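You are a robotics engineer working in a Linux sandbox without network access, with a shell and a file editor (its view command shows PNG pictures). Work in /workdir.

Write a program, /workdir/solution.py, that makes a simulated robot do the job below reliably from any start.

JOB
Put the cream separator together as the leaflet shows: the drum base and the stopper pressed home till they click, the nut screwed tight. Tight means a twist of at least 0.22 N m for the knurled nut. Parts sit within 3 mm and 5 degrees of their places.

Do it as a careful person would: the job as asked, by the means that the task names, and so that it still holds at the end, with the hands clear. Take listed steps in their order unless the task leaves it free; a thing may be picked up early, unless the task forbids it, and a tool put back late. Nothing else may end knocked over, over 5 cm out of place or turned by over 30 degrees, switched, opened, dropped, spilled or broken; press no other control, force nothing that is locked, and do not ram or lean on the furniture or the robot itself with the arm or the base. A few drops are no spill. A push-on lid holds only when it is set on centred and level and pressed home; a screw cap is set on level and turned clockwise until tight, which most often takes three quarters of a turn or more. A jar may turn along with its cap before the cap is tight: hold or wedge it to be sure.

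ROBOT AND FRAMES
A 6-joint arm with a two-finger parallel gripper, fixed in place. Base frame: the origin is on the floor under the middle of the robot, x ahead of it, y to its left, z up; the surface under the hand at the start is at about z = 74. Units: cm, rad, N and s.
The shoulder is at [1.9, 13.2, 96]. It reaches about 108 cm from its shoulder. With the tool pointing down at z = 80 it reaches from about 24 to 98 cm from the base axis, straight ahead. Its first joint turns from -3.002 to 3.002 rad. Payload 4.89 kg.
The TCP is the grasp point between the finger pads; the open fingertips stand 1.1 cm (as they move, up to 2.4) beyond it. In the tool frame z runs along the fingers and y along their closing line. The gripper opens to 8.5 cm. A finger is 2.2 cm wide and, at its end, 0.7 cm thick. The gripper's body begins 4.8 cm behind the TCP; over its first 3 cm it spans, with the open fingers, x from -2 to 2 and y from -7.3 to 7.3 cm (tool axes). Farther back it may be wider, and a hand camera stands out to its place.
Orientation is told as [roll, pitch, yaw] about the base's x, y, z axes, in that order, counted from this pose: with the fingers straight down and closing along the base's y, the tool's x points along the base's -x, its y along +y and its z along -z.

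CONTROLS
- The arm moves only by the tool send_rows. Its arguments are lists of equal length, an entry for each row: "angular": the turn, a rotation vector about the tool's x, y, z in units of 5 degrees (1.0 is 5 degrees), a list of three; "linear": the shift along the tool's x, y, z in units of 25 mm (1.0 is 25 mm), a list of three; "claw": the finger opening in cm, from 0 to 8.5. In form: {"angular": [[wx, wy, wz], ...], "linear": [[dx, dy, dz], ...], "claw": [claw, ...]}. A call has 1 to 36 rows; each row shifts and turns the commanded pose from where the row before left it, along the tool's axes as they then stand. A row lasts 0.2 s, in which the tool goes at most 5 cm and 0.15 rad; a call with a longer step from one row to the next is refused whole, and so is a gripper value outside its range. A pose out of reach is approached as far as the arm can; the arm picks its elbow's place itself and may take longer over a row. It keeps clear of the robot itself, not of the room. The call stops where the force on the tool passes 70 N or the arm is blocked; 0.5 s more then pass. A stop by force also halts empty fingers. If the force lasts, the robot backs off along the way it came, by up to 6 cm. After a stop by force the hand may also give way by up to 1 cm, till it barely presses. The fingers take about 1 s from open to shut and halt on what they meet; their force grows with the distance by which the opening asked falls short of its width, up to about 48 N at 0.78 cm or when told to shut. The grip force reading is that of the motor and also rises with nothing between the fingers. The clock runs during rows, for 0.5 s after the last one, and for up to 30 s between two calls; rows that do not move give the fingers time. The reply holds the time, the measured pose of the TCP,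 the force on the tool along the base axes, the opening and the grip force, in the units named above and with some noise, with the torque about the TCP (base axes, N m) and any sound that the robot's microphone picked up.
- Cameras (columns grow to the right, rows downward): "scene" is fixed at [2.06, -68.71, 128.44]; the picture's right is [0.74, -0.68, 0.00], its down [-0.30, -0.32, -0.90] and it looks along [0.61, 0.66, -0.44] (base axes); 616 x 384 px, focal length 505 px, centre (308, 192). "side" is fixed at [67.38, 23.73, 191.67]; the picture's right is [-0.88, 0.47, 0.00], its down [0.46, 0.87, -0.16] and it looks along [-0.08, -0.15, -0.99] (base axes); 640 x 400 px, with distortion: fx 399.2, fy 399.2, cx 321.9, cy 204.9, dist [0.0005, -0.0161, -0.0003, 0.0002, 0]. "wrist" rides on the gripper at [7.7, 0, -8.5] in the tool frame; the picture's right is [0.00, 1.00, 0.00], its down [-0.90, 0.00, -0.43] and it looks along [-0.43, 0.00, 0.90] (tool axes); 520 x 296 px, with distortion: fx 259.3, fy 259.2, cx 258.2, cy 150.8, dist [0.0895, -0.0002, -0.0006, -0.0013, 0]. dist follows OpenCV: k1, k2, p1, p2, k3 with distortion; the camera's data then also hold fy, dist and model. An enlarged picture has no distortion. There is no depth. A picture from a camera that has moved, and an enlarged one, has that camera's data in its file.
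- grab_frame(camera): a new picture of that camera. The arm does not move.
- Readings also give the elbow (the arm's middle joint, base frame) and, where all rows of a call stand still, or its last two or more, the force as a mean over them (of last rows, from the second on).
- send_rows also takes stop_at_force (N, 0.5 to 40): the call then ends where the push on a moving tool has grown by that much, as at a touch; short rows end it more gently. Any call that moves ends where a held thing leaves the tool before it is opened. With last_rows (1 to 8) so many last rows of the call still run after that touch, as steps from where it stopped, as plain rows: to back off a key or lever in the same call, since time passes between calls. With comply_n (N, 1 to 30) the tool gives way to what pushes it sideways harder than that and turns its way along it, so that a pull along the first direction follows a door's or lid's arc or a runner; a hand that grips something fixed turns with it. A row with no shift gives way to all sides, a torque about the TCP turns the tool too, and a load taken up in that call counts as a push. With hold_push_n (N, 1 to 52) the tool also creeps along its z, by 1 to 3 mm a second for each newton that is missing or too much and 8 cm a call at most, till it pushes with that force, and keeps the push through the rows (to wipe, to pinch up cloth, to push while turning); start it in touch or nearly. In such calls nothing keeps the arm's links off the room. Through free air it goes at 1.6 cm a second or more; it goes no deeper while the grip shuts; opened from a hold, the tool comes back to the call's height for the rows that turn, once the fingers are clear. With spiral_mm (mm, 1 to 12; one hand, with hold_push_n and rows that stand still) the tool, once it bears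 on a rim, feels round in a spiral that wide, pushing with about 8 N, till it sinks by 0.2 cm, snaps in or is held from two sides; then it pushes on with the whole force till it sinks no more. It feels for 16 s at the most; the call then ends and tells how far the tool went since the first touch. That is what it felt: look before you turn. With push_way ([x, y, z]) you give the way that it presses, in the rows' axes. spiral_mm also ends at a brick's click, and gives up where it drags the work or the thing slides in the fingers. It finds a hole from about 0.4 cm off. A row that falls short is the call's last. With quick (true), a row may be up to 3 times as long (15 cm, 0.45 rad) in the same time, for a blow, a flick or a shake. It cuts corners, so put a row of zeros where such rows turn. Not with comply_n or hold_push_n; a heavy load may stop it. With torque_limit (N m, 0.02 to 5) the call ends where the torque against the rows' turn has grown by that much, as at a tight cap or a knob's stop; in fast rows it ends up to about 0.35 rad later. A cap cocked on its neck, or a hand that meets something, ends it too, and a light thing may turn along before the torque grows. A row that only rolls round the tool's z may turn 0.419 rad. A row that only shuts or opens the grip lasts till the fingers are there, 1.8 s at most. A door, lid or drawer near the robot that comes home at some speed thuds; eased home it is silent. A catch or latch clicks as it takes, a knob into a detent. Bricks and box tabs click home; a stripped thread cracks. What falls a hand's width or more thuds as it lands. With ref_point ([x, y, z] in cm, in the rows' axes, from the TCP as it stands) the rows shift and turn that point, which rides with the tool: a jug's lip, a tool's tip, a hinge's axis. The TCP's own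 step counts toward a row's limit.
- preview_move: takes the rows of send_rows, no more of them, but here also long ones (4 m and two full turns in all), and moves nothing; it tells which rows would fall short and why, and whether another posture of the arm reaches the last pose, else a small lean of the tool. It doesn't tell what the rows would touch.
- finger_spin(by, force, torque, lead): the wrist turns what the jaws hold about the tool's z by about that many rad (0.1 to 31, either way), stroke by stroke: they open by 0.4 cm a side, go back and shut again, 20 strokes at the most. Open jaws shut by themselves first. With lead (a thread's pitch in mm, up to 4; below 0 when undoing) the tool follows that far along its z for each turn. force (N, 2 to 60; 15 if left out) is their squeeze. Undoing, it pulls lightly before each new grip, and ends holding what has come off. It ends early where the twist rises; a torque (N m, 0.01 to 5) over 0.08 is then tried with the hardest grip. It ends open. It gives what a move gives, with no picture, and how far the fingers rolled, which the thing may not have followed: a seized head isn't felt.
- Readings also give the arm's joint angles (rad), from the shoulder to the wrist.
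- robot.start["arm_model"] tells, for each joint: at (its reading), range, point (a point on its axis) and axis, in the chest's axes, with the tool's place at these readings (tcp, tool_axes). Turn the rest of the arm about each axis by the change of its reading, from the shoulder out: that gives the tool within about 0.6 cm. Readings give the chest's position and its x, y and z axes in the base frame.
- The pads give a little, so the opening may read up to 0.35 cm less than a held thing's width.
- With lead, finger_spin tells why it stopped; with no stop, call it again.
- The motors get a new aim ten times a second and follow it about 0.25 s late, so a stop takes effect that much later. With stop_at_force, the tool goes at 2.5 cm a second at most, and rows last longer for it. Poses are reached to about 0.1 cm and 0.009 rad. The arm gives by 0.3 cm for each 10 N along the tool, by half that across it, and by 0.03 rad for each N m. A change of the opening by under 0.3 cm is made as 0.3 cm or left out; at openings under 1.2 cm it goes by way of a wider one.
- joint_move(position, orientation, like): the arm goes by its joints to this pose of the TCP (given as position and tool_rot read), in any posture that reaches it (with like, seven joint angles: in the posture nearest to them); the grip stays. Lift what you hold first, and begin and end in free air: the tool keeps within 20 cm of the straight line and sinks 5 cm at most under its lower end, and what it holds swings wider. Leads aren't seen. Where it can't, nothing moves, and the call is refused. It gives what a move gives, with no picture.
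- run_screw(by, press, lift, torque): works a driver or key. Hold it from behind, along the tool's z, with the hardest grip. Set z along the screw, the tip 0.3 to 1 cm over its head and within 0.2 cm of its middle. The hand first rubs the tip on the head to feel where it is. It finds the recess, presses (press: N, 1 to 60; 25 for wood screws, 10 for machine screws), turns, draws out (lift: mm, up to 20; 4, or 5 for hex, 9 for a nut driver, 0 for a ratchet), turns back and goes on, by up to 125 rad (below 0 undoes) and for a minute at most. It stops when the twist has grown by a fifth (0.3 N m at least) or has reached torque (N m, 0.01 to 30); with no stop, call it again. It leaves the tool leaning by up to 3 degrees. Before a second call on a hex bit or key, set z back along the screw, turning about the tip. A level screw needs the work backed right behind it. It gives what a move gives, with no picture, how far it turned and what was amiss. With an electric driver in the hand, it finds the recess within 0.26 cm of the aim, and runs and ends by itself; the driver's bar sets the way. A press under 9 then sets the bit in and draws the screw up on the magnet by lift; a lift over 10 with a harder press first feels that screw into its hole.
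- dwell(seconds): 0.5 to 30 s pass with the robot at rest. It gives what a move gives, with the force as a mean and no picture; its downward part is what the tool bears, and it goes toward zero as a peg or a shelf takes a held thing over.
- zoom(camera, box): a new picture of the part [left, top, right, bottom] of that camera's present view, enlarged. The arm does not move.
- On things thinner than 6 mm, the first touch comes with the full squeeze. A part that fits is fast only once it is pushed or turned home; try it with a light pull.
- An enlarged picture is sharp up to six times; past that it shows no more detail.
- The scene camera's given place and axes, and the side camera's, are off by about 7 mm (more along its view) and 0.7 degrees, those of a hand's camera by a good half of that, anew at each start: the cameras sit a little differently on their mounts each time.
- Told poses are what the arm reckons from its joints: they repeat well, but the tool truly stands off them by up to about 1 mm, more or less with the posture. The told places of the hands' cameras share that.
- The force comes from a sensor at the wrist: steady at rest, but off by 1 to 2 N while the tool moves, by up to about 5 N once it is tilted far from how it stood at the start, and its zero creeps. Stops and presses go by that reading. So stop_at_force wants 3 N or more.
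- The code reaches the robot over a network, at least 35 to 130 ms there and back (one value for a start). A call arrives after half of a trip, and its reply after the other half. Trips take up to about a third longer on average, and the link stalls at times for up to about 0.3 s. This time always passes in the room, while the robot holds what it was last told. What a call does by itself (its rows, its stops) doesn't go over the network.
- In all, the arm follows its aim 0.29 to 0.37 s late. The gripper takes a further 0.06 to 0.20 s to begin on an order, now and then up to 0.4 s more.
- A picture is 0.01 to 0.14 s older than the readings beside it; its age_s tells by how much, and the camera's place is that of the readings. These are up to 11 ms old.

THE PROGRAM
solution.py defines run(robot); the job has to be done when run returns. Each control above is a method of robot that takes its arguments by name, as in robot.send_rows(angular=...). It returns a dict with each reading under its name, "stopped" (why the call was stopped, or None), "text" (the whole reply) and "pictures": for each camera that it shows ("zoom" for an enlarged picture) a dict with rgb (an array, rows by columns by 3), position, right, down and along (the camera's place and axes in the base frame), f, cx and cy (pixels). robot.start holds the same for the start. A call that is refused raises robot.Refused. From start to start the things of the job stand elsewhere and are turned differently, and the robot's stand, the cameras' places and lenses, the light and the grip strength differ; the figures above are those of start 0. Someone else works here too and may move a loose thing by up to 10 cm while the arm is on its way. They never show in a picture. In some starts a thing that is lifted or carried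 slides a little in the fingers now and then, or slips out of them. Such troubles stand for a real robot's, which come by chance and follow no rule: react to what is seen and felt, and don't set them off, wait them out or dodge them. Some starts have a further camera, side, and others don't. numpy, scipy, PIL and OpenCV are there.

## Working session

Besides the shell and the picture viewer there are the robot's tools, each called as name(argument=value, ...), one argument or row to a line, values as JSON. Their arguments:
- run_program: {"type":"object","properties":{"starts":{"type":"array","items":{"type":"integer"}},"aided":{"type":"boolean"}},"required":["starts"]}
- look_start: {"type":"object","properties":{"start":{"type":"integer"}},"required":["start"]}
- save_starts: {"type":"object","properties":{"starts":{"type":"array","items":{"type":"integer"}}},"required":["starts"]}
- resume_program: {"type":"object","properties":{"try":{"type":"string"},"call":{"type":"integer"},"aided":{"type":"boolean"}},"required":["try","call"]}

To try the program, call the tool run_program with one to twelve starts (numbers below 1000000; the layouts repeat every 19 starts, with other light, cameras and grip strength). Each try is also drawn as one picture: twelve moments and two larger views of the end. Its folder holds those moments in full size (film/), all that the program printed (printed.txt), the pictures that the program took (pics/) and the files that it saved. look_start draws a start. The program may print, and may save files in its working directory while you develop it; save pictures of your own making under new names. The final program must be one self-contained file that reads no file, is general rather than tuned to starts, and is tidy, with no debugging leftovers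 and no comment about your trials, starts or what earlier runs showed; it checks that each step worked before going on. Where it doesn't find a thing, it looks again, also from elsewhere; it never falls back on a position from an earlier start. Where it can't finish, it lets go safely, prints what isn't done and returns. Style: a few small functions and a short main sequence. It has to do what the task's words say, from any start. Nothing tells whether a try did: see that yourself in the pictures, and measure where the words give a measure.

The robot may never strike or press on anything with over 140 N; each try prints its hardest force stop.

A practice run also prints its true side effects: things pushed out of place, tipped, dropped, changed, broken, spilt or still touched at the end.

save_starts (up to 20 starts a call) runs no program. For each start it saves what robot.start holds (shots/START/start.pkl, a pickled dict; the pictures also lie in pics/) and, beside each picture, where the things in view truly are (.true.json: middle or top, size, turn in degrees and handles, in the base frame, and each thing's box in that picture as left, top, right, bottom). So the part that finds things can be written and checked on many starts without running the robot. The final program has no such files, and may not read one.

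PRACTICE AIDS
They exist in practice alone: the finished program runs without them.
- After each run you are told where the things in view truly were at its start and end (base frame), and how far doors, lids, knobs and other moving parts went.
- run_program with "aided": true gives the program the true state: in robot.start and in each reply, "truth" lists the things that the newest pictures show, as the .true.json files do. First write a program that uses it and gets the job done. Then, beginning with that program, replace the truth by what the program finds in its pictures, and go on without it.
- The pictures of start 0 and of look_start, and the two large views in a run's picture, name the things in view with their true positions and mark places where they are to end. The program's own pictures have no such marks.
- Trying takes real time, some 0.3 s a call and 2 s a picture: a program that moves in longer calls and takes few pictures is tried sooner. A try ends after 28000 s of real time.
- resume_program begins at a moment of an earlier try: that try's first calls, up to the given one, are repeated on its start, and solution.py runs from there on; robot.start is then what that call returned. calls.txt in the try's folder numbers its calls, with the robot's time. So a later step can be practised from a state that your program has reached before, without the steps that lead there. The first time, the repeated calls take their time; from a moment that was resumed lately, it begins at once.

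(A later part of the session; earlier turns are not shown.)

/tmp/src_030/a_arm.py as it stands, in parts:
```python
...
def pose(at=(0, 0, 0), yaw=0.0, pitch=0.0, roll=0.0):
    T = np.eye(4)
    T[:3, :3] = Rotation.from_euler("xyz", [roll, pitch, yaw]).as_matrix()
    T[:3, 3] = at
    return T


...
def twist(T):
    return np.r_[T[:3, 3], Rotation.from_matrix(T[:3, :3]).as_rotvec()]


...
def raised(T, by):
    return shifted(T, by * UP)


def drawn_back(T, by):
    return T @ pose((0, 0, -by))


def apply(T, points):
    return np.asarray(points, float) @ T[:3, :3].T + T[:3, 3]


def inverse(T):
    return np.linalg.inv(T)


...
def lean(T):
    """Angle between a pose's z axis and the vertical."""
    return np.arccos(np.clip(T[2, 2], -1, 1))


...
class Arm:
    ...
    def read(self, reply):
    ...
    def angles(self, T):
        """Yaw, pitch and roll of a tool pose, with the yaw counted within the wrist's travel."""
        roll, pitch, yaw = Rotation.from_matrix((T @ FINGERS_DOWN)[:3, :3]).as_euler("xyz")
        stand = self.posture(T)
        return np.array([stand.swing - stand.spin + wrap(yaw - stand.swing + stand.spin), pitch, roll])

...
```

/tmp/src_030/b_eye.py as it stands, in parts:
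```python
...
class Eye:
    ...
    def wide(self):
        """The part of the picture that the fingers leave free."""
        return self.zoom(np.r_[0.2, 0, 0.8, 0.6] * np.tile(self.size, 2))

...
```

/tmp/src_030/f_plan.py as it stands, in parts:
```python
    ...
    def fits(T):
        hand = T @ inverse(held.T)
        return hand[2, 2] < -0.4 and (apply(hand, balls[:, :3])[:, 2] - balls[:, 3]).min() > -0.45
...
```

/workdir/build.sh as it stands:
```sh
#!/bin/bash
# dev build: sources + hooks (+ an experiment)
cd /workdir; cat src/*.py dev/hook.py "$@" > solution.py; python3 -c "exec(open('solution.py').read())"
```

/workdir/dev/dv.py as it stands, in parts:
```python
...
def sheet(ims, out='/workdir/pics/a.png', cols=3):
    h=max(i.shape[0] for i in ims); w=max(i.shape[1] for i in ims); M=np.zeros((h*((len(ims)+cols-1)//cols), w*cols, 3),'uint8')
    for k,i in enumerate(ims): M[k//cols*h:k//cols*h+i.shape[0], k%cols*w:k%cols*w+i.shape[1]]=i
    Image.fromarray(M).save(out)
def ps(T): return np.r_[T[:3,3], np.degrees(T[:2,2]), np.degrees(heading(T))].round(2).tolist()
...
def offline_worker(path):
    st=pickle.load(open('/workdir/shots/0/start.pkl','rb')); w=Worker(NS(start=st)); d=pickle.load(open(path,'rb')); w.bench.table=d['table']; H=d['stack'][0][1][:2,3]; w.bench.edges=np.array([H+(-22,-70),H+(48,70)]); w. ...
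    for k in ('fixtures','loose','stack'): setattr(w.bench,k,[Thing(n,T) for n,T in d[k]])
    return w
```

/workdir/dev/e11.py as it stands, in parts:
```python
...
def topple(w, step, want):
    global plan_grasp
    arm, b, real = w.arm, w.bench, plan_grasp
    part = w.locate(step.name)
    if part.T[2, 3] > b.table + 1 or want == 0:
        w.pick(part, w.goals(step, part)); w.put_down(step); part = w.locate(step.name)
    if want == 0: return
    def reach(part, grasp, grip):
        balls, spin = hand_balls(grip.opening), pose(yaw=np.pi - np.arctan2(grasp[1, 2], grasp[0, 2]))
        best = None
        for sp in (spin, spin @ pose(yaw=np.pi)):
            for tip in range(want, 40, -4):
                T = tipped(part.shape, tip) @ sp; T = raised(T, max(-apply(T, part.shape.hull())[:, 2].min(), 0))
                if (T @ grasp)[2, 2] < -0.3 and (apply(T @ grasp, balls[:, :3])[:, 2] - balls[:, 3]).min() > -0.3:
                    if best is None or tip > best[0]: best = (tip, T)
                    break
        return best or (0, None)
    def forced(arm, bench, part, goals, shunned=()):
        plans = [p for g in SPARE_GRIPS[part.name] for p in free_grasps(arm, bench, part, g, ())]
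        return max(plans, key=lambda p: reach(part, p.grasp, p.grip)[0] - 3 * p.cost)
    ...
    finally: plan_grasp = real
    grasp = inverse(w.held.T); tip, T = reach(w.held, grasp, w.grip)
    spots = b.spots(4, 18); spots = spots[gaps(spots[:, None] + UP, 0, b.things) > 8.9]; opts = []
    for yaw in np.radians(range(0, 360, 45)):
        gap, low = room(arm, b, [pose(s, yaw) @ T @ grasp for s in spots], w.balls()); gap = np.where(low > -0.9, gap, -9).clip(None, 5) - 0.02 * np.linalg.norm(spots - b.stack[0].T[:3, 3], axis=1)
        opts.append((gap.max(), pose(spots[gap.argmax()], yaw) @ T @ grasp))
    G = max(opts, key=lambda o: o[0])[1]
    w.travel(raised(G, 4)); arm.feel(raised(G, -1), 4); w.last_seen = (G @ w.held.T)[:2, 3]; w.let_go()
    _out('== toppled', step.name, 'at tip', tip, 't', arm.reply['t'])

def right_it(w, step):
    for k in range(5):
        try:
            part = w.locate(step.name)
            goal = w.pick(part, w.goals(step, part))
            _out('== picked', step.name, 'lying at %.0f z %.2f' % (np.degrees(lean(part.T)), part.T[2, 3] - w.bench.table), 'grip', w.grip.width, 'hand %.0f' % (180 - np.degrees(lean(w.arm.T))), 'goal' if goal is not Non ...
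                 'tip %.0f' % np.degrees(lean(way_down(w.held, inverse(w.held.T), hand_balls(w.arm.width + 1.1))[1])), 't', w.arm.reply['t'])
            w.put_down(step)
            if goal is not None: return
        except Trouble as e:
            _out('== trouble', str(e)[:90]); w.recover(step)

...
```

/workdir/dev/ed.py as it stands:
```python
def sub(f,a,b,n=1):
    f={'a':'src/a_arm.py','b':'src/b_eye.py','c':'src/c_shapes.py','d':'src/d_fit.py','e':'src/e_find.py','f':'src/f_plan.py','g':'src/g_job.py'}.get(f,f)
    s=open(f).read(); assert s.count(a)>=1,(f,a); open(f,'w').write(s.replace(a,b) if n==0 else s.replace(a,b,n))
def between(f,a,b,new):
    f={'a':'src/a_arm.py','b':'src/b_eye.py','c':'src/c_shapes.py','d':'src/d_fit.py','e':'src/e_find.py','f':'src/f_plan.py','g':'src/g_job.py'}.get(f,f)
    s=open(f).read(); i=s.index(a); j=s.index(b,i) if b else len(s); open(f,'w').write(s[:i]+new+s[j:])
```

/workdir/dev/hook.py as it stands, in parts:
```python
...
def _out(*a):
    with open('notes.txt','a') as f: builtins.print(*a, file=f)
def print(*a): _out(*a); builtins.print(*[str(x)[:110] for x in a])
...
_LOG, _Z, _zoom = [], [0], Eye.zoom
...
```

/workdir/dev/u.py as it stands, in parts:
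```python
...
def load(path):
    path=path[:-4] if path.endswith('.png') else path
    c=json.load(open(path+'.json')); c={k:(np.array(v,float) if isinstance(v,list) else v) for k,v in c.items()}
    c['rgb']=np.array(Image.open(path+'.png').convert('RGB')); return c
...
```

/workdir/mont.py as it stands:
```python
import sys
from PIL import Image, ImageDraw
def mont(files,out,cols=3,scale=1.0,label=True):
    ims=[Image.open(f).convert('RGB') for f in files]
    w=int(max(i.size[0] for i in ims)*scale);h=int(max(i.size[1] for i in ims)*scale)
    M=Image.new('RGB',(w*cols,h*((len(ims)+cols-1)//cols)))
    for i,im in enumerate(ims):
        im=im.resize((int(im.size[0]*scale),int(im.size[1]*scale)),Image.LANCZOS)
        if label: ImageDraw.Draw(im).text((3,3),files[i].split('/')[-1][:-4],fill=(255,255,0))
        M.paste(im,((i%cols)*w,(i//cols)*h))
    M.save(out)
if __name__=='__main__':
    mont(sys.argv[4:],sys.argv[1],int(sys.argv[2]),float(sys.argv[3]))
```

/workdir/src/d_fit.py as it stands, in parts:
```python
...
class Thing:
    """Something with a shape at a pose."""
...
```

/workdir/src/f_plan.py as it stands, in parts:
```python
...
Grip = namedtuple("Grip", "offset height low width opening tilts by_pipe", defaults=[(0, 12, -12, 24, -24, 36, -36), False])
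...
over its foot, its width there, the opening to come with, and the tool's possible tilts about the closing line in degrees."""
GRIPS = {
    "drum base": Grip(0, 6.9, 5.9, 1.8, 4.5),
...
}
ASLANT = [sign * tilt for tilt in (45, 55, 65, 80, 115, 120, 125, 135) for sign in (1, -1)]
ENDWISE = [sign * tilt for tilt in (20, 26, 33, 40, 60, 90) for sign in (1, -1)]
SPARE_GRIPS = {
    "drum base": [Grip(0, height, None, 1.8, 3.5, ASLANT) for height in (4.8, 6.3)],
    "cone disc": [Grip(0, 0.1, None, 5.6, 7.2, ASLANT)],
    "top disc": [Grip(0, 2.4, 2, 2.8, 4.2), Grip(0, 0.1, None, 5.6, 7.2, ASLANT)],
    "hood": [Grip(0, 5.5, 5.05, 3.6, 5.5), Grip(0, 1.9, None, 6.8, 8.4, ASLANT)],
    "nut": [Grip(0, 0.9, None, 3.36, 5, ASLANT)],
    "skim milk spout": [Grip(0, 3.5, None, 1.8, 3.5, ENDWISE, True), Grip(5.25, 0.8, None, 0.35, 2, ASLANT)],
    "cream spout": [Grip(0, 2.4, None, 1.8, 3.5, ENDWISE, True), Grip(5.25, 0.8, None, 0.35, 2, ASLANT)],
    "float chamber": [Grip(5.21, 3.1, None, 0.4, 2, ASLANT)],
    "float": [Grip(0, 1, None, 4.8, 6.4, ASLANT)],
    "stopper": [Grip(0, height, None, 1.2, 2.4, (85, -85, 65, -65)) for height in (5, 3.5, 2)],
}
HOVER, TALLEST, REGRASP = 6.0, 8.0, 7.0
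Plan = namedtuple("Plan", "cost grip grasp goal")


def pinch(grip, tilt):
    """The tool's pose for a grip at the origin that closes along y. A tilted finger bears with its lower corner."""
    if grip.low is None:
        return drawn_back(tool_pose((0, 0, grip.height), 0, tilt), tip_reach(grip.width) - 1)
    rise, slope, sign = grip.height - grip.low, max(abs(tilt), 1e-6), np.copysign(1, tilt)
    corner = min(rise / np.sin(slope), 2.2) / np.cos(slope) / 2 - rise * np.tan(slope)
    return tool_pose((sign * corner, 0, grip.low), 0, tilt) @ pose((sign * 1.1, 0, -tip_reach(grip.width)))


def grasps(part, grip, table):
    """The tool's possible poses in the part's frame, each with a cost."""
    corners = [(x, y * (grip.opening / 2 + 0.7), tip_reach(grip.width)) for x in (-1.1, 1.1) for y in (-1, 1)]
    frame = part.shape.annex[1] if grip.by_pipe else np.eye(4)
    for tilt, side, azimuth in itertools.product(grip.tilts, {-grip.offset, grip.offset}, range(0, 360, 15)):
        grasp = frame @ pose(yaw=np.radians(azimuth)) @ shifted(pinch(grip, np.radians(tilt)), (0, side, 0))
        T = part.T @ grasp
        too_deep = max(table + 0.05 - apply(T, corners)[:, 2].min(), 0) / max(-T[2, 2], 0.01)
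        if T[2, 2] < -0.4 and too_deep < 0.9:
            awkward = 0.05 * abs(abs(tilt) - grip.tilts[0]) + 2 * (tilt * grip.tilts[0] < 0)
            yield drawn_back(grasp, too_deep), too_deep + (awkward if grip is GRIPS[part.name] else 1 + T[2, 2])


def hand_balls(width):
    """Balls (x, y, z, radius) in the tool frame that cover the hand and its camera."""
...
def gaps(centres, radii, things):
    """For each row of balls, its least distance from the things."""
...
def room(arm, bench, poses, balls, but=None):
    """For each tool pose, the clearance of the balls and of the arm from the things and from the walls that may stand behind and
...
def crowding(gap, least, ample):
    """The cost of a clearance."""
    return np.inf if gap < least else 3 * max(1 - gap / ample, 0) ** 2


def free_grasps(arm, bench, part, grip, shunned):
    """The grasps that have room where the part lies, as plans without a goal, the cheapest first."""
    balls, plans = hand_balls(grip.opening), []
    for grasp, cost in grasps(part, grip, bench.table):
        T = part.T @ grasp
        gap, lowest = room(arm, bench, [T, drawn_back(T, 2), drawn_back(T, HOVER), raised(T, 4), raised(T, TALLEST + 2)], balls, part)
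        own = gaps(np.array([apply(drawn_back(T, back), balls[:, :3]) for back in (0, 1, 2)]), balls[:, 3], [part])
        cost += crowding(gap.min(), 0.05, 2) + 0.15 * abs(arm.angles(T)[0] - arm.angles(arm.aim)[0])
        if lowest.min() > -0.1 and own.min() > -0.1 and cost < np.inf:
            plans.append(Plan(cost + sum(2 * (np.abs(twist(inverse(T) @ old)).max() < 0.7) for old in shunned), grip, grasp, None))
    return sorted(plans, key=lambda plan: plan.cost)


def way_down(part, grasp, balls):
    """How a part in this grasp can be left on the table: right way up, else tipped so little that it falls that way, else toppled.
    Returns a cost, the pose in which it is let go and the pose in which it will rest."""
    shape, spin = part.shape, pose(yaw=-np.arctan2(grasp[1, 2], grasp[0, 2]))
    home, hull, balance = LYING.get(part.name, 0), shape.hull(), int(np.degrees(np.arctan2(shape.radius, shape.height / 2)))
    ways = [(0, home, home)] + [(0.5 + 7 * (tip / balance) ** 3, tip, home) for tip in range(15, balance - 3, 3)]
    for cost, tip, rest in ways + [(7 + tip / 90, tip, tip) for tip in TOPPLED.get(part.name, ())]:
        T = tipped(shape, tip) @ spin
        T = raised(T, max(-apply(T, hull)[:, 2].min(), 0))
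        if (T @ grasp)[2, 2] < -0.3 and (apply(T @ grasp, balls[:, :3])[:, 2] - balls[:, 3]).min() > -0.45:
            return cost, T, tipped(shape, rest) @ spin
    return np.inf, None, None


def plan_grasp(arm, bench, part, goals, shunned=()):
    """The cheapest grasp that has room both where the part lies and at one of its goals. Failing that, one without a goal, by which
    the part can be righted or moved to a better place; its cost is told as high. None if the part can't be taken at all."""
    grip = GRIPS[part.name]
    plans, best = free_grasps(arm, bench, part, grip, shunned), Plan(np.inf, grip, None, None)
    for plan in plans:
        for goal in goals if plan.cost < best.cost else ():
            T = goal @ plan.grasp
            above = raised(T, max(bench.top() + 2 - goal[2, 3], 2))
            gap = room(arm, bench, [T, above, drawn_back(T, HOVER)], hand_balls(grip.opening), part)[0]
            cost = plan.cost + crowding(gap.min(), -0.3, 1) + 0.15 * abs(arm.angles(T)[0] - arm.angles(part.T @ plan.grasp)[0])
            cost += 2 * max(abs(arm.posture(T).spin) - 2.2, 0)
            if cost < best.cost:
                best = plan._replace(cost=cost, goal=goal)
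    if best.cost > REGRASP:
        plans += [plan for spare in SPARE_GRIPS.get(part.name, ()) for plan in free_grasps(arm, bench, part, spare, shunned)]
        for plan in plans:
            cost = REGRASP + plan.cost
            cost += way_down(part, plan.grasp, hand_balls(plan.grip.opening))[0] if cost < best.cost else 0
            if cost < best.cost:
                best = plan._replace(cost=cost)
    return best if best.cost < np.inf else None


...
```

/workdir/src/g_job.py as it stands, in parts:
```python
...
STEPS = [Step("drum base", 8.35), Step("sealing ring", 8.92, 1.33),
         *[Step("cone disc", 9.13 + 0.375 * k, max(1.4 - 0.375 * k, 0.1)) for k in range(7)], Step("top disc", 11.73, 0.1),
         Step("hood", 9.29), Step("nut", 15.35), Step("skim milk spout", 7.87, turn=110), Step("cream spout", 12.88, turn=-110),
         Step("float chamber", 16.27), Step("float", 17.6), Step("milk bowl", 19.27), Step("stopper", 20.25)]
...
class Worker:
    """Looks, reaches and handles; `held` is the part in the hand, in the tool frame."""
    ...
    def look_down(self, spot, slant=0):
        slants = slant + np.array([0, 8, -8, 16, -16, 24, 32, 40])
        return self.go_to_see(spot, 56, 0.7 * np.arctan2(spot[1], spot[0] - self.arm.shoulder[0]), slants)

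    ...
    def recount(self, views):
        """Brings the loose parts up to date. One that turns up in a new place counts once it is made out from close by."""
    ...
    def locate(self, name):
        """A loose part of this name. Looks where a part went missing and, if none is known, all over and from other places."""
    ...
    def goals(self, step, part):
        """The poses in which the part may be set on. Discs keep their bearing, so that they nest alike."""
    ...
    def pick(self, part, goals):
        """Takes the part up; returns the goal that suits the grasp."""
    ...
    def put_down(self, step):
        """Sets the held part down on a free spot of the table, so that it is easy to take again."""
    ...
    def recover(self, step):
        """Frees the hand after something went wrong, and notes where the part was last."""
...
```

```bash
cd /workdir; for s in 25 31; do tail -n +5 runs/032_start$s/notes.txt | cut -c1-120 | grep -v "sight .* 0\.[89]\|hold .* 0\.[89]"; done
```

```text
#5 study top disc 0.68 d [-0.14, -0.02, 0.19] rot [0.2, 0.0, -0.0]
== toppled top disc at tip 100 t 232.5
#10 study top disc 0.65 d [-0.04, -0.02, 0.1] rot [3.4, -2.7, 0.9]
== picked top disc lying at 121 z 2.65 grip 5.6 hand 41 no goal tip 15 t 275.0
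#15 study top disc 0.75 d [-0.11, 0.07, 0.08] rot [0.5, 0.0, -0.0]
== picked top disc lying at 0 z 0.11 grip 5.6 hand 0 goal tip 0 t 335.9
#20 study top disc 0.77 d [-0.15, -0.0, 0.1] rot [0.3, 0.4, -0.0]
#25 study cone disc 0.72 d [-0.12, -0.0, 0.09] rot [0.6, 0.4, -0.0]
#26 sight cone disc 0.70 d [-0.05, 0.13, 0.06] rot [0.0, -0.0, 0.0]
#29 study cone disc 0.72 d [-0.01, -0.01, 0.07] rot [0.1, -0.6, -0.0]
#30 hold cone disc 0.74 d [-0.23, -0.07, -0.03] rot [0.2, -0.5, 0.0]
== toppled cone disc at tip 112 t 478.6
#33 study cone disc 0.88 d [-0.15, 0.1, 0.14] rot [0.2, 0.4, -0.0]
== trouble the arm was stopped on its way: stopped in row 5: the held thing left the tool; the comman
#37 study cone disc 0.82 d [-0.14, -0.03, 0.11] rot [0.1, 0.1, -0.0]
== picked cone disc lying at 0 z 0.12 grip 5.6 hand 0 goal tip 0 t 556.4
#42 study cone disc 0.63 d [-0.15, -0.02, 0.14] rot [0.8, 0.4, -0.0]
== toppled nut at tip 90 t 635.0
#47 study nut 0.67 d [-0.11, -1.33, 0.0] rot [13.4, -0.5, 177.9]
#48 sight nut 0.77 d [0.01, -0.07, 0.0] rot [-0.0, 0.0, -0.1]
== picked nut lying at 90 z 1.69 grip 3.36 hand 45 no goal tip 0 t 671.9
#52 study nut 0.76 d [-0.05, 0.01, 0.11] rot [-0.0, -0.6, -0.0]
== picked nut lying at 1 z 0.12 grip 3.36 hand 1 goal tip 0 t 720.1
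#57 study nut 0.77 d [-0.09, 0.05, 0.09] rot [1.1, 0.6, -0.0]
== toppled float chamber at tip 90 t 789.6
#61 study float chamber 0.84 d [-0.14, -0.02, 0.12] rot [-0.2, 2.8, 0.1]
#63 hold float chamber 0.40 d [-0.31, 0.61, 0.74] rot [-6.0, 3.9, 1.4]
== trouble the float chamber doesn't sit right in the fingers
== trouble the float chamber is not to be seen
== trouble the float chamber is not to be seen
== trouble the float chamber is not to be seen
== trouble the float chamber is not to be seen
== gave up float chamber the float chamber is not to be seen
#2 hold cream spout 0.76 d [0.28, 0.03, 0.05] rot [-2.3, -0.7, 0.0]
== toppled cream spout at tip 108 t 167.9
#5 study cream spout 0.90 d [-0.02, -0.01, 0.08] rot [0.1, 0.1, 126.0]
#6 sight cream spout 0.77 d [-0.09, 0.17, -0.03] rot [0.0, -0.0, 3.2]
#7 hold cream spout 0.72 d [0.32, -0.17, -0.1] rot [0.7, 0.5, 0.0]
== picked cream spout lying at 180 z 4.23 grip 1.8 hand 66 no goal tip 42 t 230.0
#10 study cream spout 0.89 d [0.01, -0.01, 0.11] rot [-0.0, 0.1, -0.1]
== picked cream spout lying at 0 z 0.05 grip 0.6 hand 0 goal tip 0 t 313.1
#15 study cream spout 0.88 d [0.01, -0.01, 0.08] rot [0.1, -0.0, -0.3]
== toppled skim milk spout at tip 132 t 401.6
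#20 study skim milk spout 0.92 d [0.01, -0.03, 0.07] rot [0.1, 0.2, 0.0]
== picked skim milk spout lying at 180 z 5.85 grip 1.8 hand 66 no goal tip 42 t 461.9
#25 study skim milk spout 0.91 d [-0.05, 0.01, 0.07] rot [0.0, 0.1, 0.2]
== picked skim milk spout lying at 0 z 0.07 grip 0.6 hand 0 goal tip 0 t 549.8
== trouble the arm was stopped on its way: stopped in row 20: the held thing left the tool; the comma
#29 study skim milk spout 0.91 d [0.02, 0.04, 0.07] rot [0.0, 0.2, -0.2]
== picked skim milk spout lying at 0 z 0.07 grip 0.6 hand 12 goal tip 0 t 604.7
#34 study skim milk spout 0.92 d [-0.06, -0.02, 0.09] rot [0.0, 0.1, 0.1]
== gave up hood the arm was stopped on its way: stopped in row 6: the held thing left the tool; the comman
#37 sight drum base 0.79 d [0.06, 0.04, 0.01] rot [0.0, 0.0, -0.0]
== gave up drum base the drum base doesn't sit right in the fingers
```

```bash
cd /workdir && python3 mont.py pics/a.png 4 0.5 runs/032_start25/d03[0-5].jpg runs/032_start25/d0{59,60,61,62,63}.jpg runs/032_start31/d03[5-8].jpg; tail -8 runs/032_start31/notes.txt | cut -c1-130; python3 - <<'E'
exec(open('dev/dv.py').read())
for r,names in (('25',('float chamber','cone disc')),('31',('hood','drum base'))):
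  for e in pickle.load(open(f'runs/032_start{r}/fits.pkl','rb')):
    if e[1] in names: print(e[0],e[1],ps(e[2]),round(np.degrees(lean(e[2]))),round(e[5],2), 'hand %.0f w %.2f'%(180-np.degrees(lean(e[3][0][1])),e[3][0][2]) if e[0]!='study' else '')
E
```

```text
== picked skim milk spout lying at 0 z 0.07 grip 0.6 hand 12 goal tip 0 t 604.7
#34 study skim milk spout 0.92 d [-0.06, -0.02, 0.09] rot [0.0, 0.1, 0.1]
#35 sight hood 0.94 d [0.11, -0.02, 0.0] rot [0.0, -0.0, 0.0]
#36 hold hood 0.81 d [0.03, 0.06, 0.0] rot [-0.1, 0.2, -0.0]
== gave up hood the arm was stopped on its way: stopped in row 6: the held thing left the tool; the comman
#37 sight drum base 0.79 d [0.06, 0.04, 0.01] rot [0.0, 0.0, -0.0]
#38 hold drum base 0.38 d [-1.02, 0.33, 0.92] rot [-5.4, 12.1, -0.1]
== gave up drum base the drum base doesn't sit right in the fingers
sight cone disc [44.44, 14.13, 76.1, 0.0, -0.0, 0.0] 0 0.82 hand 0 w 6.92
hold cone disc [44.38, 14.08, 80.19, 0.48, -0.58, 0.0] 1 0.91 hand 0 w 5.76
study cone disc [84.22, -8.51, 74.0, 0.37, -0.62, 0.0] 1 0.72 
sight cone disc [52.55, 23.2, 76.11, -0.0, -0.0, 0.0] 0 0.7 hand 45 w 7.21
study cone disc [52.59, 23.07, 76.12, -0.61, -0.13, -0.0] 1 0.72 
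hold cone disc [52.35, 23.0, 79.95, -1.05, -0.31, -0.04] 1 0.74 hand 46 w 5.64
study cone disc [53.49, -57.36, 76.05, -0.4, 0.21, -180.0] 180 0.88 
sight cone disc [84.15, -8.53, 74.01, 0.37, -0.62, 0.0] 1 0.81 hand 1 w 6.95
study cone disc [84.18, -8.52, 74.02, 0.1, -0.14, -0.0] 0 0.82 
sight cone disc [84.19, -8.6, 74.03, 0.1, -0.14, -0.0] 0 0.8 hand 0 w 6.92
hold cone disc [84.11, -8.62, 75.89, -0.19, -0.06, -0.0] 0 0.88 hand 0 w 2.75
study cone disc [75.9, -0.52, 74.04, 0.45, -0.79, 0.0] 1 0.63 
sight float chamber [64.55, -20.39, 74.1, 0.0, 0.0, -0.0] 0 0.97 hand 45 w 1.96
hold float chamber [64.44, -20.63, 78.14, -1.57, 0.57, 0.01] 2 0.88 hand 45 w 0.53
study float chamber [89.61, -31.71, 79.42, 0.83, -57.29, -175.6] 90 0.84 
sight float chamber [89.62, -31.64, 79.5, 0.73, -57.29, -175.7] 90 0.89 hand 52 w 2.01
hold float chamber [89.32, -31.02, 84.31, 2.33, -56.93, -136.54] 84 0.4 hand 53 w 0.20
sight hood [98.2, -10.15, 74.06, -0.0, -0.0, 0.0] 0 0.94 hand 45 w 8.43
hold hood [98.22, -10.08, 78.09, 0.16, 0.09, -0.0] 0 0.81 hand 45 w 6.73
sight drum base [55.12, -3.31, 74.06, 0.0, -0.0, -0.0] 0 0.79 hand 55 w 3.47
hold drum base [54.1, -2.98, 78.97, 12.03, 5.38, -0.65] 13 0.38 hand 55 w 1.77
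```

View /workdir/pics/a.png

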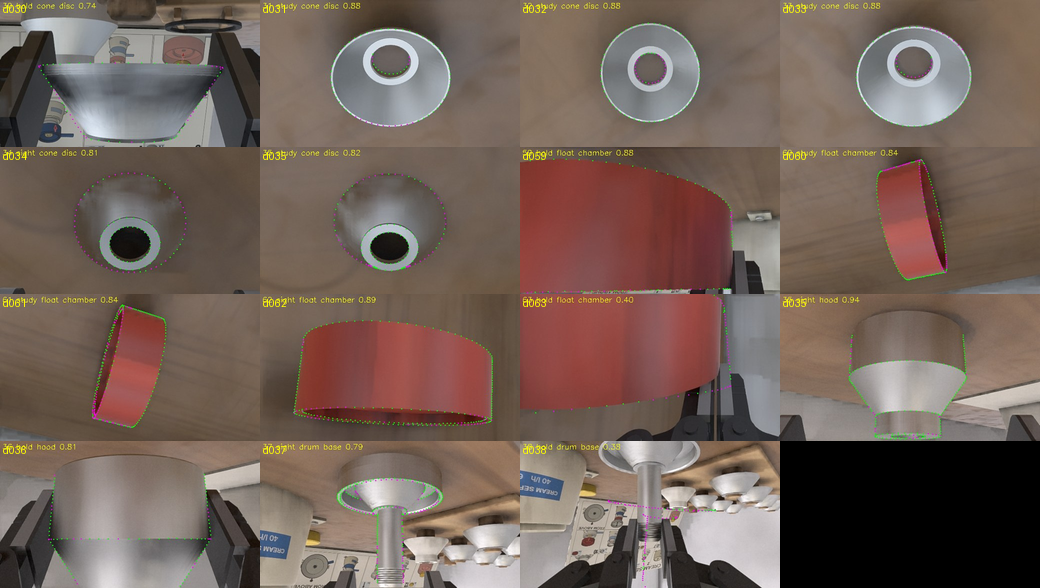

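```bash
cd /workdir && awk '$2>815 && $2<900' runs/032_start25/calls.txt | awk '{printf "%s:%s:%s ", $1,$2,$4}'; ls runs/032_start25/film; python3 - <<'E'
exec(open('dev/dv.py').read())
files=sorted(glob.glob('runs/032_start25/pics/*_zoom.json')); L=pickle.load(open('runs/032_start25/fits.pkl','rb')); e=L[-1]; k=e[3][0][0]; print(k,[f[-14:] for f in files[k:k+4]], ps(e[3][0][1]), e[3][0][1][:3,:3].round(2))
sheet([np.array(Image.open(f[:-4]+'png').convert('RGB')) for f in files[k-1:k+3]],cols=2)
w=offline_worker('runs/032_start25/bench.pkl'); part=Thing('float chamber',L[-2][2]); T=raised(e[3][0][1],-4); G=inverse(part.T)@T; print('grasp in part',ps(G),np.degrees(lean(G))); c,A,R=way_down(part,G,hand_balls(1.3)); print(c,np.degrees(lean(A)))
E
```

```text
329:818.4:send_rows 330:818.7:zoom 331:820.6:send_rows 332:823.2:send_rows 333:824.9:send_rows 334:826.9:send_rows 335:827.0:zoom 336:828.5:dwell 337:829.9:send_rows 338:841.4:send_rows 339:842.9:send_rows 340:845.4:send_rows 341:846.7:send_rows 342:848.9:send_rows 343:855.2:send_rows 344:855.4:zoom 345:857.8:send_rows 346:857.9:zoom 347:860.8:send_rows 348:860.9:zoom 349:864.4:send_rows 350:864.5:zoom 351:868.1:send_rows 352:868.3:zoom 353:871.9:send_rows 354:872.0:zoom 355:875.5:send_rows 356:875.6:zoom 357:878.7:send_rows 358:878.8:zoom 359:882.3:send_rows 360:882.5:zoom 361:886.1:send_rows 362:886.4:zoom 363:889.8:send_rows 364:889.9:zoom 365:893.4:send_rows 366:893.5:zoom 367:896.4:send_rows 368:896.5:zoom 00_0s.png
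01_44s.png
02_148s.png
03_220s.png
04_321s.png
05_527s.png
06_741s.png
07_1156s.png
08_1353s.png
09_1594s.png
10_1973s.png
11_2251s.png
112 ['/225_zoom.json', '/228_zoom.json', '/230_zoom.json', '/232_zoom.json'] [92.74, -35.48, 87.92, 31.18, 33.12, 115.89] [[-0.4   0.74  0.54]
 [ 0.82  0.01  0.58]
 [ 0.42  0.67 -0.61]]
grasp in part [-4.55, 2.86, 3.89, 33.15, 33.26, -134.92] 124.95757802180675
0 0.0
```

View /workdir/pics/a.png

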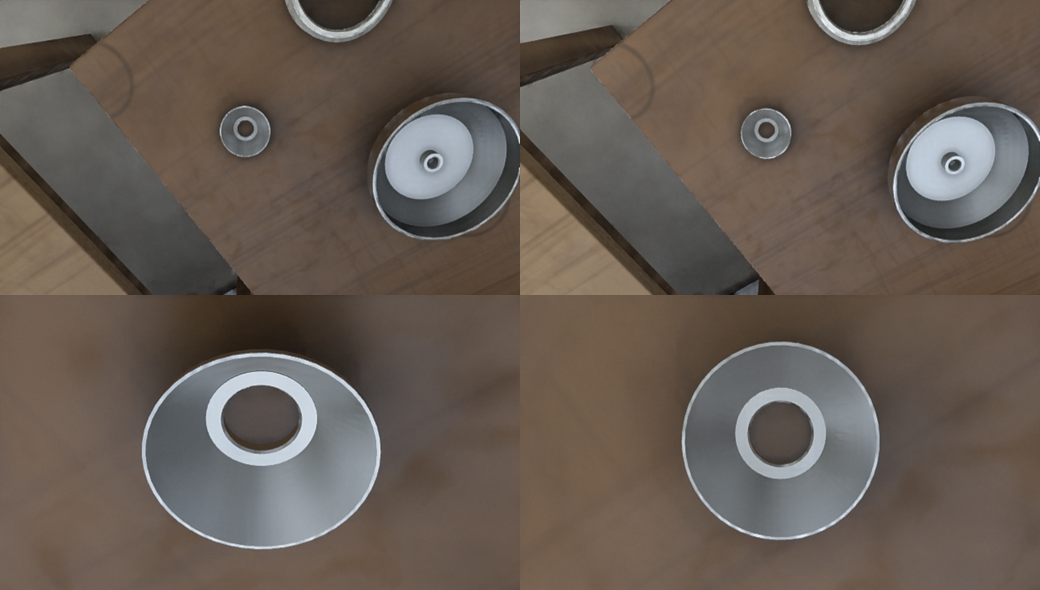

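```bash
cd /workdir && cat > /tmp/e.py <<'E'
exec(open('dev/ed.py').read())
between('f','GRIPS = {','HOVER, TALLEST','''ASLANT = [sign * tilt for tilt in (45, 55, 65, 80, 115, 120, 125, 135) for sign in (1, -1)]
ENDWISE = [sign * tilt for tilt in (20, 26, 33, 40, 60, 90) for sign in (1, -1)]
GRIPS = {  # by these a part is set on; the first is preferred
    "drum base": [Grip(0, 6.9, 5.9, 1.8, 4.5)],
    "sealing ring": [Grip(3.14, 0.17, -0.15, 0.45, 1.7, (42,))],
    "cone disc": [Grip(0, 0.03, -0.4, 5.6, 6.9, (0,)), Grip(0, 1.88, 1.62, 2.8, 4.2, (0,))],
    "top disc": [Grip(0, 0.03, -0.4, 5.6, 6.9, (0,)), Grip(0, 2.4, 1.95, 2.8, 4.2)],
    "hood": [Grip(0, 2.1, 1.2, 6.8, 8.3), Grip(0, 5.5, 5.05, 3.6, 5.5)],
    "nut": [Grip(0, 0.7, 0.25, 3.36, 5.3, (0,))],
    "skim milk spout": [Grip(4.67, 5.4, 5.1, 0.6, 1.8)],
    "cream spout": [Grip(4.67, 3.82, 3.52, 0.6, 1.8)],
    "float chamber": [Grip(5.21, 3.1, 2.3, 0.4, 1.8)],
    "float": [Grip(0, 1.1, 0.75, 4.8, 6.2)],
    "milk bowl": [Grip(7.77, 6, 5, 0.4, 2)],
    "stopper": [Grip(0, 7, None, 2.38, 3.7, (45, -45, 56, -56, 67, -67, 34, -34, 88, -88, 115, -115))],
}
SPARE_GRIPS = {  # by these a part is only righted or moved
    "drum base": [Grip(0, height, None, 1.8, 3.5, ASLANT) for height in (3.8, 5.5)],
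    "cone disc": [Grip(0, 0.1, None, 5.6, 7.2, ASLANT)],
    "top disc": [Grip(0, 0.1, None, 5.6, 7.2, ASLANT)],
    "hood": [Grip(0, 1.9, None, 6.8, 8.4, ASLANT)],
    "nut": [Grip(0, 0.9, None, 3.36, 5, ASLANT)],
    "skim milk spout": [Grip(0, 3.5, None, 1.8, 3.5, ENDWISE, True), Grip(5.25, 0.8, None, 0.35, 2, ASLANT)],
    "cream spout": [Grip(0, 2.4, None, 1.8, 3.5, ENDWISE, True), Grip(5.25, 0.8, None, 0.35, 2, ASLANT)],
    "float chamber": [Grip(5.21, 2.8, None, 0.4, 2, ASLANT)],
    "float": [Grip(0, 1, None, 4.8, 6.4, ASLANT)],
    "stopper": [Grip(0, height, None, 1.2, 2.4, (85, -85, 65, -65)) for height in (5, 3.5, 2)],
}
''')
sub('f','''            awkward = 0.05 * abs(abs(tilt) - grip.tilts[0]) + 2 * (tilt * grip.tilts[0] < 0)
            yield drawn_back(grasp, too_deep), too_deep + (awkward if grip is GRIPS[part.name] else 1 + T[2, 2])
''','''            if grip in GRIPS[part.name]:
                awkward = 2 * GRIPS[part.name].index(grip) + 0.05 * abs(abs(tilt) - grip.tilts[0]) + 2 * (tilt * grip.tilts[0] < 0)
            else:
                awkward = 1 + T[2, 2]
            yield drawn_back(grasp, too_deep), awkward + 3 * abs(T[2, 1]) + too_deep * (1 if grip.low is None else 10)
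''')
between('f','def free_grasps(','def way_down','''def free_grasps(arm, bench, part, grips, shunned):
    """The grasps that have room where the part lies, as plans without a goal, the cheapest first."""
    plans = []
    for grip in grips:
        balls = hand_balls(grip.opening)
        for grasp, cost in grasps(part, grip, bench.table):
            T = part.T @ grasp
            gap, lowest = room(arm, bench, [T, drawn_back(T, 2), drawn_back(T, HOVER), raised(T, 4), raised(T, TALLEST + 2)], balls, part)
            own = gaps(np.array([apply(drawn_back(T, back), balls[:, :3]) for back in (0, 1, 2)]), balls[:, 3], [part])
            cost += crowding(gap.min(), 0.05, 2) + 0.15 * abs(arm.angles(T)[0] - arm.angles(arm.aim)[0])
            if lowest.min() > -0.1 and own.min() > -0.2 and cost < np.inf:
                plans.append(Plan(cost + sum(2 * (np.abs(twist(inverse(T) @ old)).max() < 0.7) for old in shunned), grip, grasp, None))
    return sorted(plans, key=lambda plan: plan.cost)


''')
sub('f','''    grip = GRIPS[part.name]
    plans, best = free_grasps(arm, bench, part, grip, shunned), Plan(np.inf, grip, None, None)
''','''    plans, best = free_grasps(arm, bench, part, GRIPS[part.name], shunned), Plan(np.inf, None, None, None)
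''')
sub('f','hand_balls(grip.opening), part)[0]','hand_balls(plan.grip.opening), part)[0]')
sub('f','''        plans += [plan for spare in SPARE_GRIPS.get(part.name, ()) for plan in free_grasps(arm, bench, part, spare, shunned)]
        for plan in plans:
''','''        for plan in plans + free_grasps(arm, bench, part, SPARE_GRIPS.get(part.name, ()), shunned):
''')
E
python3 /tmp/e.py; cat dev/t8.py; sed -i 's/plans = \[p for g in SPARE_GRIPS\[part.name\] for p in free_grasps(arm, bench, part, g, ())\]/plans = free_grasps(arm, bench, part, SPARE_GRIPS[part.name], ())/' dev/e11.py
cat > /tmp/t.py <<'E'
exec(open('dev/dv.py').read())
w=offline_worker('runs/030_start16/bench.pkl'); b=w.bench
for n in ('cone disc','top disc','sealing ring'):
    part=Thing(n,pose((55,-45,b.table+.08))); step=[s for s in STEPS if s.name==n][0]; p=plan_grasp(w.arm,b,part,w.goals(step,part)); print(n,round(p.cost,1),p.grip.width,p.goal is not None)
E
python3 /tmp/t.py; python3 dev/t8.py runs/03[02]*/bench.pkl runs/029*/bench.pkl
```

```text
exec(open('dev/dv.py').read())
for s in sys.argv[1:]:
    w=offline_worker(s if '/' in s else f'dev/bench/{s}.pkl'); b=w.bench; out=[]; t0=time.time()
    for step in STEPS:
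        part=min([p for p in b.loose if p.name==step.name] or [Thing("stopper",pose((75.5,34,74.02),np.radians(-105))@rests("stopper",False)[0])],key=lambda p:apart(p.T,b.stack[0].T)); cost,grip,g,goal=plan_grasp(w.arm,b,part,w.goals(step,part)) or (99,None,None,None); tag=''
        if g is not None and goal is None: tag='/MOVE'
        elif g is not None:
            T=part.T@g; tag='/%d'%np.degrees(np.arccos(-T[2,2])) if T[2,2]>-.999 else ''
            try:
                plan_route(w.arm,b,drawn_back(T,HOVER),hand_balls(grip.opening)); w.arm.aim=raised(T,4); b.forget(part); w.held=part.moved(inverse(g)); w.arm.width=w.arm.claw=GRIPS[step.name].width
                over=raised(goal,max(b.top()+1.5-goal[2,3],1.5))@g
                plan_route(w.arm,b,over,w.balls()); w.arm.aim=over
            except Trouble as e: tag+=' NOWAY%d'%bool(w.held)
            w.held=None
        b.forget(part); b.stack.append(Thing(step.name,w.seat(step))); w.arm.aim=raised(w.arm.aim,10)
        if cost>1 or tag: out.append('%s %.1f%s'%(step.name.replace('float ch','ch')[:5],cost,tag))
    print(s,'%.0fs'%(time.time()-t0),' | '.join(out))
cone disc 2.0 2.8 True
top disc 2.0 2.8 True
sealing ring 1.7 0.45 TrueTraceback (most recent call last):
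  File "/workdir/dev/t8.py", line 10, in <module>
    plan_route(w.arm,b,drawn_back(T,HOVER),hand_balls(grip.opening)); w.arm.aim=raised(T,4); b.forget(part); w.held=part.moved(inverse(g)); w.arm.width=w.arm.claw=GRIPS[step.name].width
                                                                                                                                                                   ^^^^^^^^^^^^^^^^^^^^^^
AttributeError: 'list' object has no attribute 'width'
```

```bash
cd /workdir && sed -i 's/GRIPS\[step.name\].width/grip.width/' dev/t8.py && python3 dev/t8.py runs/03[02]*/bench.pkl runs/029*/bench.pkl; python3 - <<'E'
s=open('/workdir/dev/e11.py').read()
s=s[:s.index('def right_it')].replace('''    if part.T[2, 3] > b.table + 1 or want == 0:
        w.pick(part, w.goals(step, part)); w.put_down(step); part = w.locate(step.name)
    if want == 0: return
''','''    if want == 0:
        w.pick(part, w.goals(step, part)); w.put_down(step); w.locate(step.name); return
''').replace("    _out('== toppled'","    w.recount([w.eye.wide() for slant in (15,) if w.look_down(np.r_[w.last_seen, b.table], slant)])\n    _out('== toppled'").replace("part = w.locate(step.name)\n    if want","part = [p for p in b.loose if p.name == step.name and (lean(p.T) < 0.1 and ('disc' not in p.name or p.T[2, 3] > b.table + 1))][0]\n    if want")
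s+='''
_get = Worker.get_bearings
def _messed(w):
    _get(w)
    for name, want in LISTS[int(w.bench.stack[0].T[1, 3] > -2)]:
        step = [s for s in STEPS if s.name == name][0]; w.shunned, w.last_seen = [], None
        try: topple(w, step, want)
        except Trouble as e:
            _out('== could not topple', name, str(e)[:90]); w.recover(step)
    _out('== job begins', [(p.name, round(np.degrees(lean(p.T)))) for p in w.bench.loose if lean(p.T) > 0.1])
Worker.get_bearings = _messed
_pick = Worker.pick
def _logged_pick(w, part, goals):
    goal = _pick(w, part, goals)
    if goals and (w.grip != GRIPS[part.name][0] or goal is None):
        _out('== picked', part.name, 'lying at %.0f z %.2f' % (np.degrees(lean(part.T)), part.T[2, 3] - w.bench.table), 'grip', w.grip.width, 'w %.2f hand %.0f' % (w.arm.width, 180 - np.degrees(lean(w.arm.T))), 'goal' if goal is not None else 'no goal',
             'tip %.0f' % np.degrees(lean(way_down(w.held, inverse(w.held.T), hand_balls(w.arm.width + 1.1))[1])), 't', w.arm.reply['t'])
    return goal
Worker.pick = _logged_pick
LISTS = [[('hood', 116), ('drum base', 115), ('cone disc', 140), ('top disc', 0)],
         [('cone disc', 0), ('cone disc', 140), ('hood', 100), ('top disc', 150), ('sealing ring', 0)]]
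'''
open('/workdir/dev/e12.py','w').write(s)
E
./build.sh dev/e12.py
```

```text
runs/030_start0/bench.pkl 9s seali 5.2/41 | cone  1.3 | cone  1.3 | cone  1.3 | cone  1.3 | skim  2.9/12 | float 1.2/11 | stopp 1.8/17
runs/030_start13/bench.pkl 8s seali 5.3/41 | cone  1.3 | cone  1.3 | cone  1.3 | cone  1.3 | skim  3.0/12 | stopp 3.6/17
runs/030_start14/bench.pkl 8s seali 5.2/41 | cone  1.3 | cone  1.3 | cone  1.3 | cone  1.3 | skim  2.9/11 | stopp 7.5/MOVE
runs/030_start16/bench.pkl 8s seali 5.2/41 | cone  1.3 | cone  1.3 | cone  1.3 | cone  1.3 | skim  2.8/11 | stopp 1.5/17
runs/032_start25/bench.pkl 8s seali 5.2/42 | cone  1.3 | cone  1.3 | cone  1.3 | cone  1.3 | skim  3.1/11 | stopp 1.9/17
runs/032_start31/bench.pkl 8s seali 5.2/41 | cone  1.3 | cone  1.3 | cone  1.3 | cone  1.3 | hood 0.7/12 | skim  3.2/11 | float 1.1 | stopp 5.0/22
runs/029_start42/bench.pkl 8s seali 5.2/41 | cone  1.3 | cone  1.3 | cone  1.3 | cone  1.3 | skim  3.0/11 | float 1.1 | stopp 1.6/17
runs/029_start48/bench.pkl 8s seali 5.2/41 | cone  1.3 | cone  1.3 | cone  1.3 | cone  1.3 | skim  2.8/11 | stopp 1.0/39
```

run_program(
  starts=[45,47],
  aided=true,
)

```text
start 45: the program ran to its end; ended at 1915 s after 860 calls; force stops 0; side effects: sk disc on the floor; picture: runs/033_start45/film.png
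truly, at the start (base frame, cm): sealing ring middle [65.2, 28.6, 75.9], turned -90.0 degrees; cone disc middle [45.3, 38.7, 77.1], turned -91.0 degrees; cone disc middle [45.2, 30.2, 77.1], turned -91.0 degrees; cone disc middle [45.0, 21.7, 77.1], turned -91.0 degrees; cone disc middle [44.9, 13.2, 77.1], turned -91.0 degrees; cone disc middle [53.8, 38.6, 77.1], turned -91.0 degrees; cone disc middle [53.7, 30.1, 77.1], turned -91.0 degrees; cone disc middle [53.5, 21.6, 77.1], turned -91.0 degrees; top disc middle [53.4, 13.1, 77.5], turned -91.0 degrees; drum hood middle [72.3, 19.1, 77.0], turned -99.0 degrees; skim milk spout middle [51.6, -22.4, 76.9], turned 108.0 degrees; cream spout middle [51.9, -49.8, 76.1], turned 111.0 degrees; float chamber middle [46.2, -1.7, 75.9], turned 19.0 degrees; yellow float middle [82.0, -11.1, 74.8], turned -110.0 degrees; milk bowl middle [73.8, -32.6, 77.5], turned 32.0 degrees; drum base middle [68.4, 8.7, 77.9], turned -85.0 degrees
truly, at the end (base frame, cm): 
Going over it again, as the cone disc is not to be seen.
Going over it again, as the cone disc is not to be seen.
Going over it again, as the cone disc is not to be seen.
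Stopped, as the cone disc is not to be seen. Not put on: cone disc, top disc, hood, nut, skim milk spout, crea

start 47: the program ran to its end; ended at 614 s after 259 calls; force stops 0; side effects: none; picture: runs/033_start47/film.png
truly, at the start (base frame, cm): sealing ring middle [66.8, 35.8, 75.9], turned -100.0 degrees; cone disc middle [45.2, 40.2, 77.1], turned -93.0 degrees; cone disc middle [44.8, 31.7, 77.1], turned -93.0 degrees; cone disc middle [44.4, 23.2, 77.1], turned -93.0 degrees; cone disc middle [44.0, 14.7, 77.1], turned -93.0 degrees; cone disc middle [53.7, 39.8, 77.1], turned -93.0 degrees; cone disc middle [53.3, 31.3, 77.1], turned -93.0 degrees; cone disc middle [52.8, 22.8, 77.1], turned -93.0 degrees; top disc middle [52.4, 14.3, 77.5], turned -93.0 degrees; drum hood middle [69.8, 23.5, 77.0], turned -27.0 degrees; skim milk spout middle [55.2, -19.0, 76.9], turned 40.0 degrees; cream spout middle [44.4, -42.0, 76.1], turned 126.0 degrees; float chamber middle [79.2, -20.6, 75.9], turned 66.0 degrees; yellow float middle [70.8, -7.9, 74.8], turned 173.0 degrees; milk bowl middle [67.0, -42.6, 77.5], turned -33.0 degrees; drum base middle [65.7, 11.6, 77.9], turned -55.0 degrees
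truly, at the end (base frame, cm): sealing ring middle [58.9, 0.1, 83.1], turned 11.0 degrees; cone disc middle [45.2, 40.2, 77.1], turned -93.0 degrees; cone disc middle [44.8, 31.7, 77.1], turned -93.0 degrees; cone disc middle [44.4, 23.2, 77.1], turned -93.0 degrees; cone disc middle [53.9, -61.9, 75.0], turned -152.0 degrees; cone disc middle [75.9, -0.3, 75.0], turned 38.0 degrees; cone disc middle [53.3, 31.3, 77.1], turned -93.0 degrees; cone disc middle [52.8, 22.8, 77.1], turned -93.0 degrees; top disc middle [91.4, -8.9, 75.4], turned -100.0 degrees; drum hood middle [88.3, -38.8, 77.0], turned -48.0 degrees; skim milk spout middle [55.2, -19.0, 76.9], turned 40.0 degrees; cream spout middle [44.4, -42.0, 76.1], turned 126.0 degrees; float chamber middle [79.2, -20.6, 75.9], turned 66.0 degrees; yellow float middle [70.8, -7.9, 74.8], turned 173.0 degrees; milk bowl middle [67.0, -42.6, 77.5], turned -33.0 degrees; drum base middle [59.0, 0.0, 86.3], turned -56.0 degrees
Going over it again, as the fingers missed the cone disc.
Going over it again, as the fingers missed the cone disc.
Going over it again, as the fingers missed the cone disc.
Stopped, as the fingers missed the cone disc. Not put on: cone disc, cone disc, cone disc, cone disc, cone dis
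The hand is not clear, as the arm was stopped on its way: stopped in row 3: the held thing left the tool; the
```

```bash
cd /workdir; for s in 45 47; do tail -n +5 runs/033_start$s/notes.txt | cut -c1-130 | grep -v "\(sight\|hold\|inspect\) .* 0\.[789]\|lowered\|pressed\|click\|spun\|nut on\|in hand\|trouble \["; done
```

```text
#5 study hood 0.84 d [0.01, 0.05, 0.09] rot [-1.0, -0.9, -0.4]
== toppled hood at tip 116 t 207.1
== could not topple drum base there is no free way for the hand
== could not topple cone disc there is no free way for the hand
#14 study drum base 0.30 d [0.32, -0.44, 0.16] rot [5.1, 6.1, 0.1]
#17 study drum base 0.31 d [-0.63, 0.43, -0.07] rot [0.1, -8.4, -0.2]
#20 study drum base 0.39 d [0.31, 0.49, -1.27] rot [5.4, 8.2, -0.8]
#23 study top disc 0.92 d [0.09, -0.03, 0.05] rot [-0.0, 0.1, 0.0]
== job begins [('stopper', 85), ('hood', 116)]
corr [-0.5017, -0.1338, -1.07, 0.0049, 0.0053, -0.0004] housing [58.95, -4.99, 74.08, -0.0, 0.0, -0.06] loose 16 edges [-21.0, -86
#26 study drum base 0.93 d [0.05, -0.03, 0.1] rot [-0.1, -0.0, -0.0]
   ring 0.01 [t595 F[-1.4, -1.1, 1.4] w0.43  ]
#66 study cone disc 0.00 d [0.0, 0.0, 0.0] rot [0.0, 0.0, -0.0]
Going over it again, as the cone disc is not to be seen.
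Going over it again, as the cone disc is not to be seen.
Going over it again, as the cone disc is not to be seen.
Stopped, as the cone disc is not to be seen. Not put on: cone disc, top disc, hood, nut, skim milk spout, cream spout, float chamb
#5 study cone disc 0.89 d [-0.08, 0.07, 0.05] rot [0.2, -0.0, 0.0]
#10 study cone disc 0.86 d [-0.04, 0.11, 0.11] rot [-0.3, 0.8, -0.0]
== toppled cone disc at tip 112 t 243.6
#15 study hood 0.88 d [-0.05, 0.07, 0.05] rot [-0.8, -1.1, -0.6]
== toppled hood at tip 100 t 305.8
== could not topple top disc there is no free way for the hand
#21 study sealing ring 0.96 d [0.0, 0.03, 0.05] rot [0.1, 0.0, 0.0]
== job begins [('stopper', 85), ('cone disc', 179), ('hood', 117)]
corr [-0.2432, -0.3295, 0.9654, -0.0022, 0.0013, -0.0028] housing [59.03, 0.01, 74.0, -0.0, -0.0, 0.04] loose 17 edges [-22.0, -87
   ring -0.26 [t477 F[-1.2, 0.3, 0.4] w0.36  ]
Going over it again, as the fingers missed the cone disc.
#35 study top disc 0.86 d [-0.03, 0.06, 0.05] rot [0.0, -0.8, -0.0]
#38 study cone disc 0.89 d [-0.06, 0.04, 0.02] rot [-0.3, -0.3, -0.0]
Going over it again, as the fingers missed the cone disc.
#42 study cone disc 0.74 d [-0.08, 0.06, 0.05] rot [0.1, 0.1, 0.0]
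Going over it again, as the fingers missed the cone disc.
#46 study cone disc 0.82 d [-0.09, 0.02, 0.06] rot [-0.0, 0.2, -0.0]
Stopped, as the fingers missed the cone disc. Not put on: cone disc, cone disc, cone disc, cone disc, cone disc, cone disc, cone d
The hand is not clear, as the arm was stopped on its way: stopped in row 3: the held thing left the tool; the commanded pose is no
```

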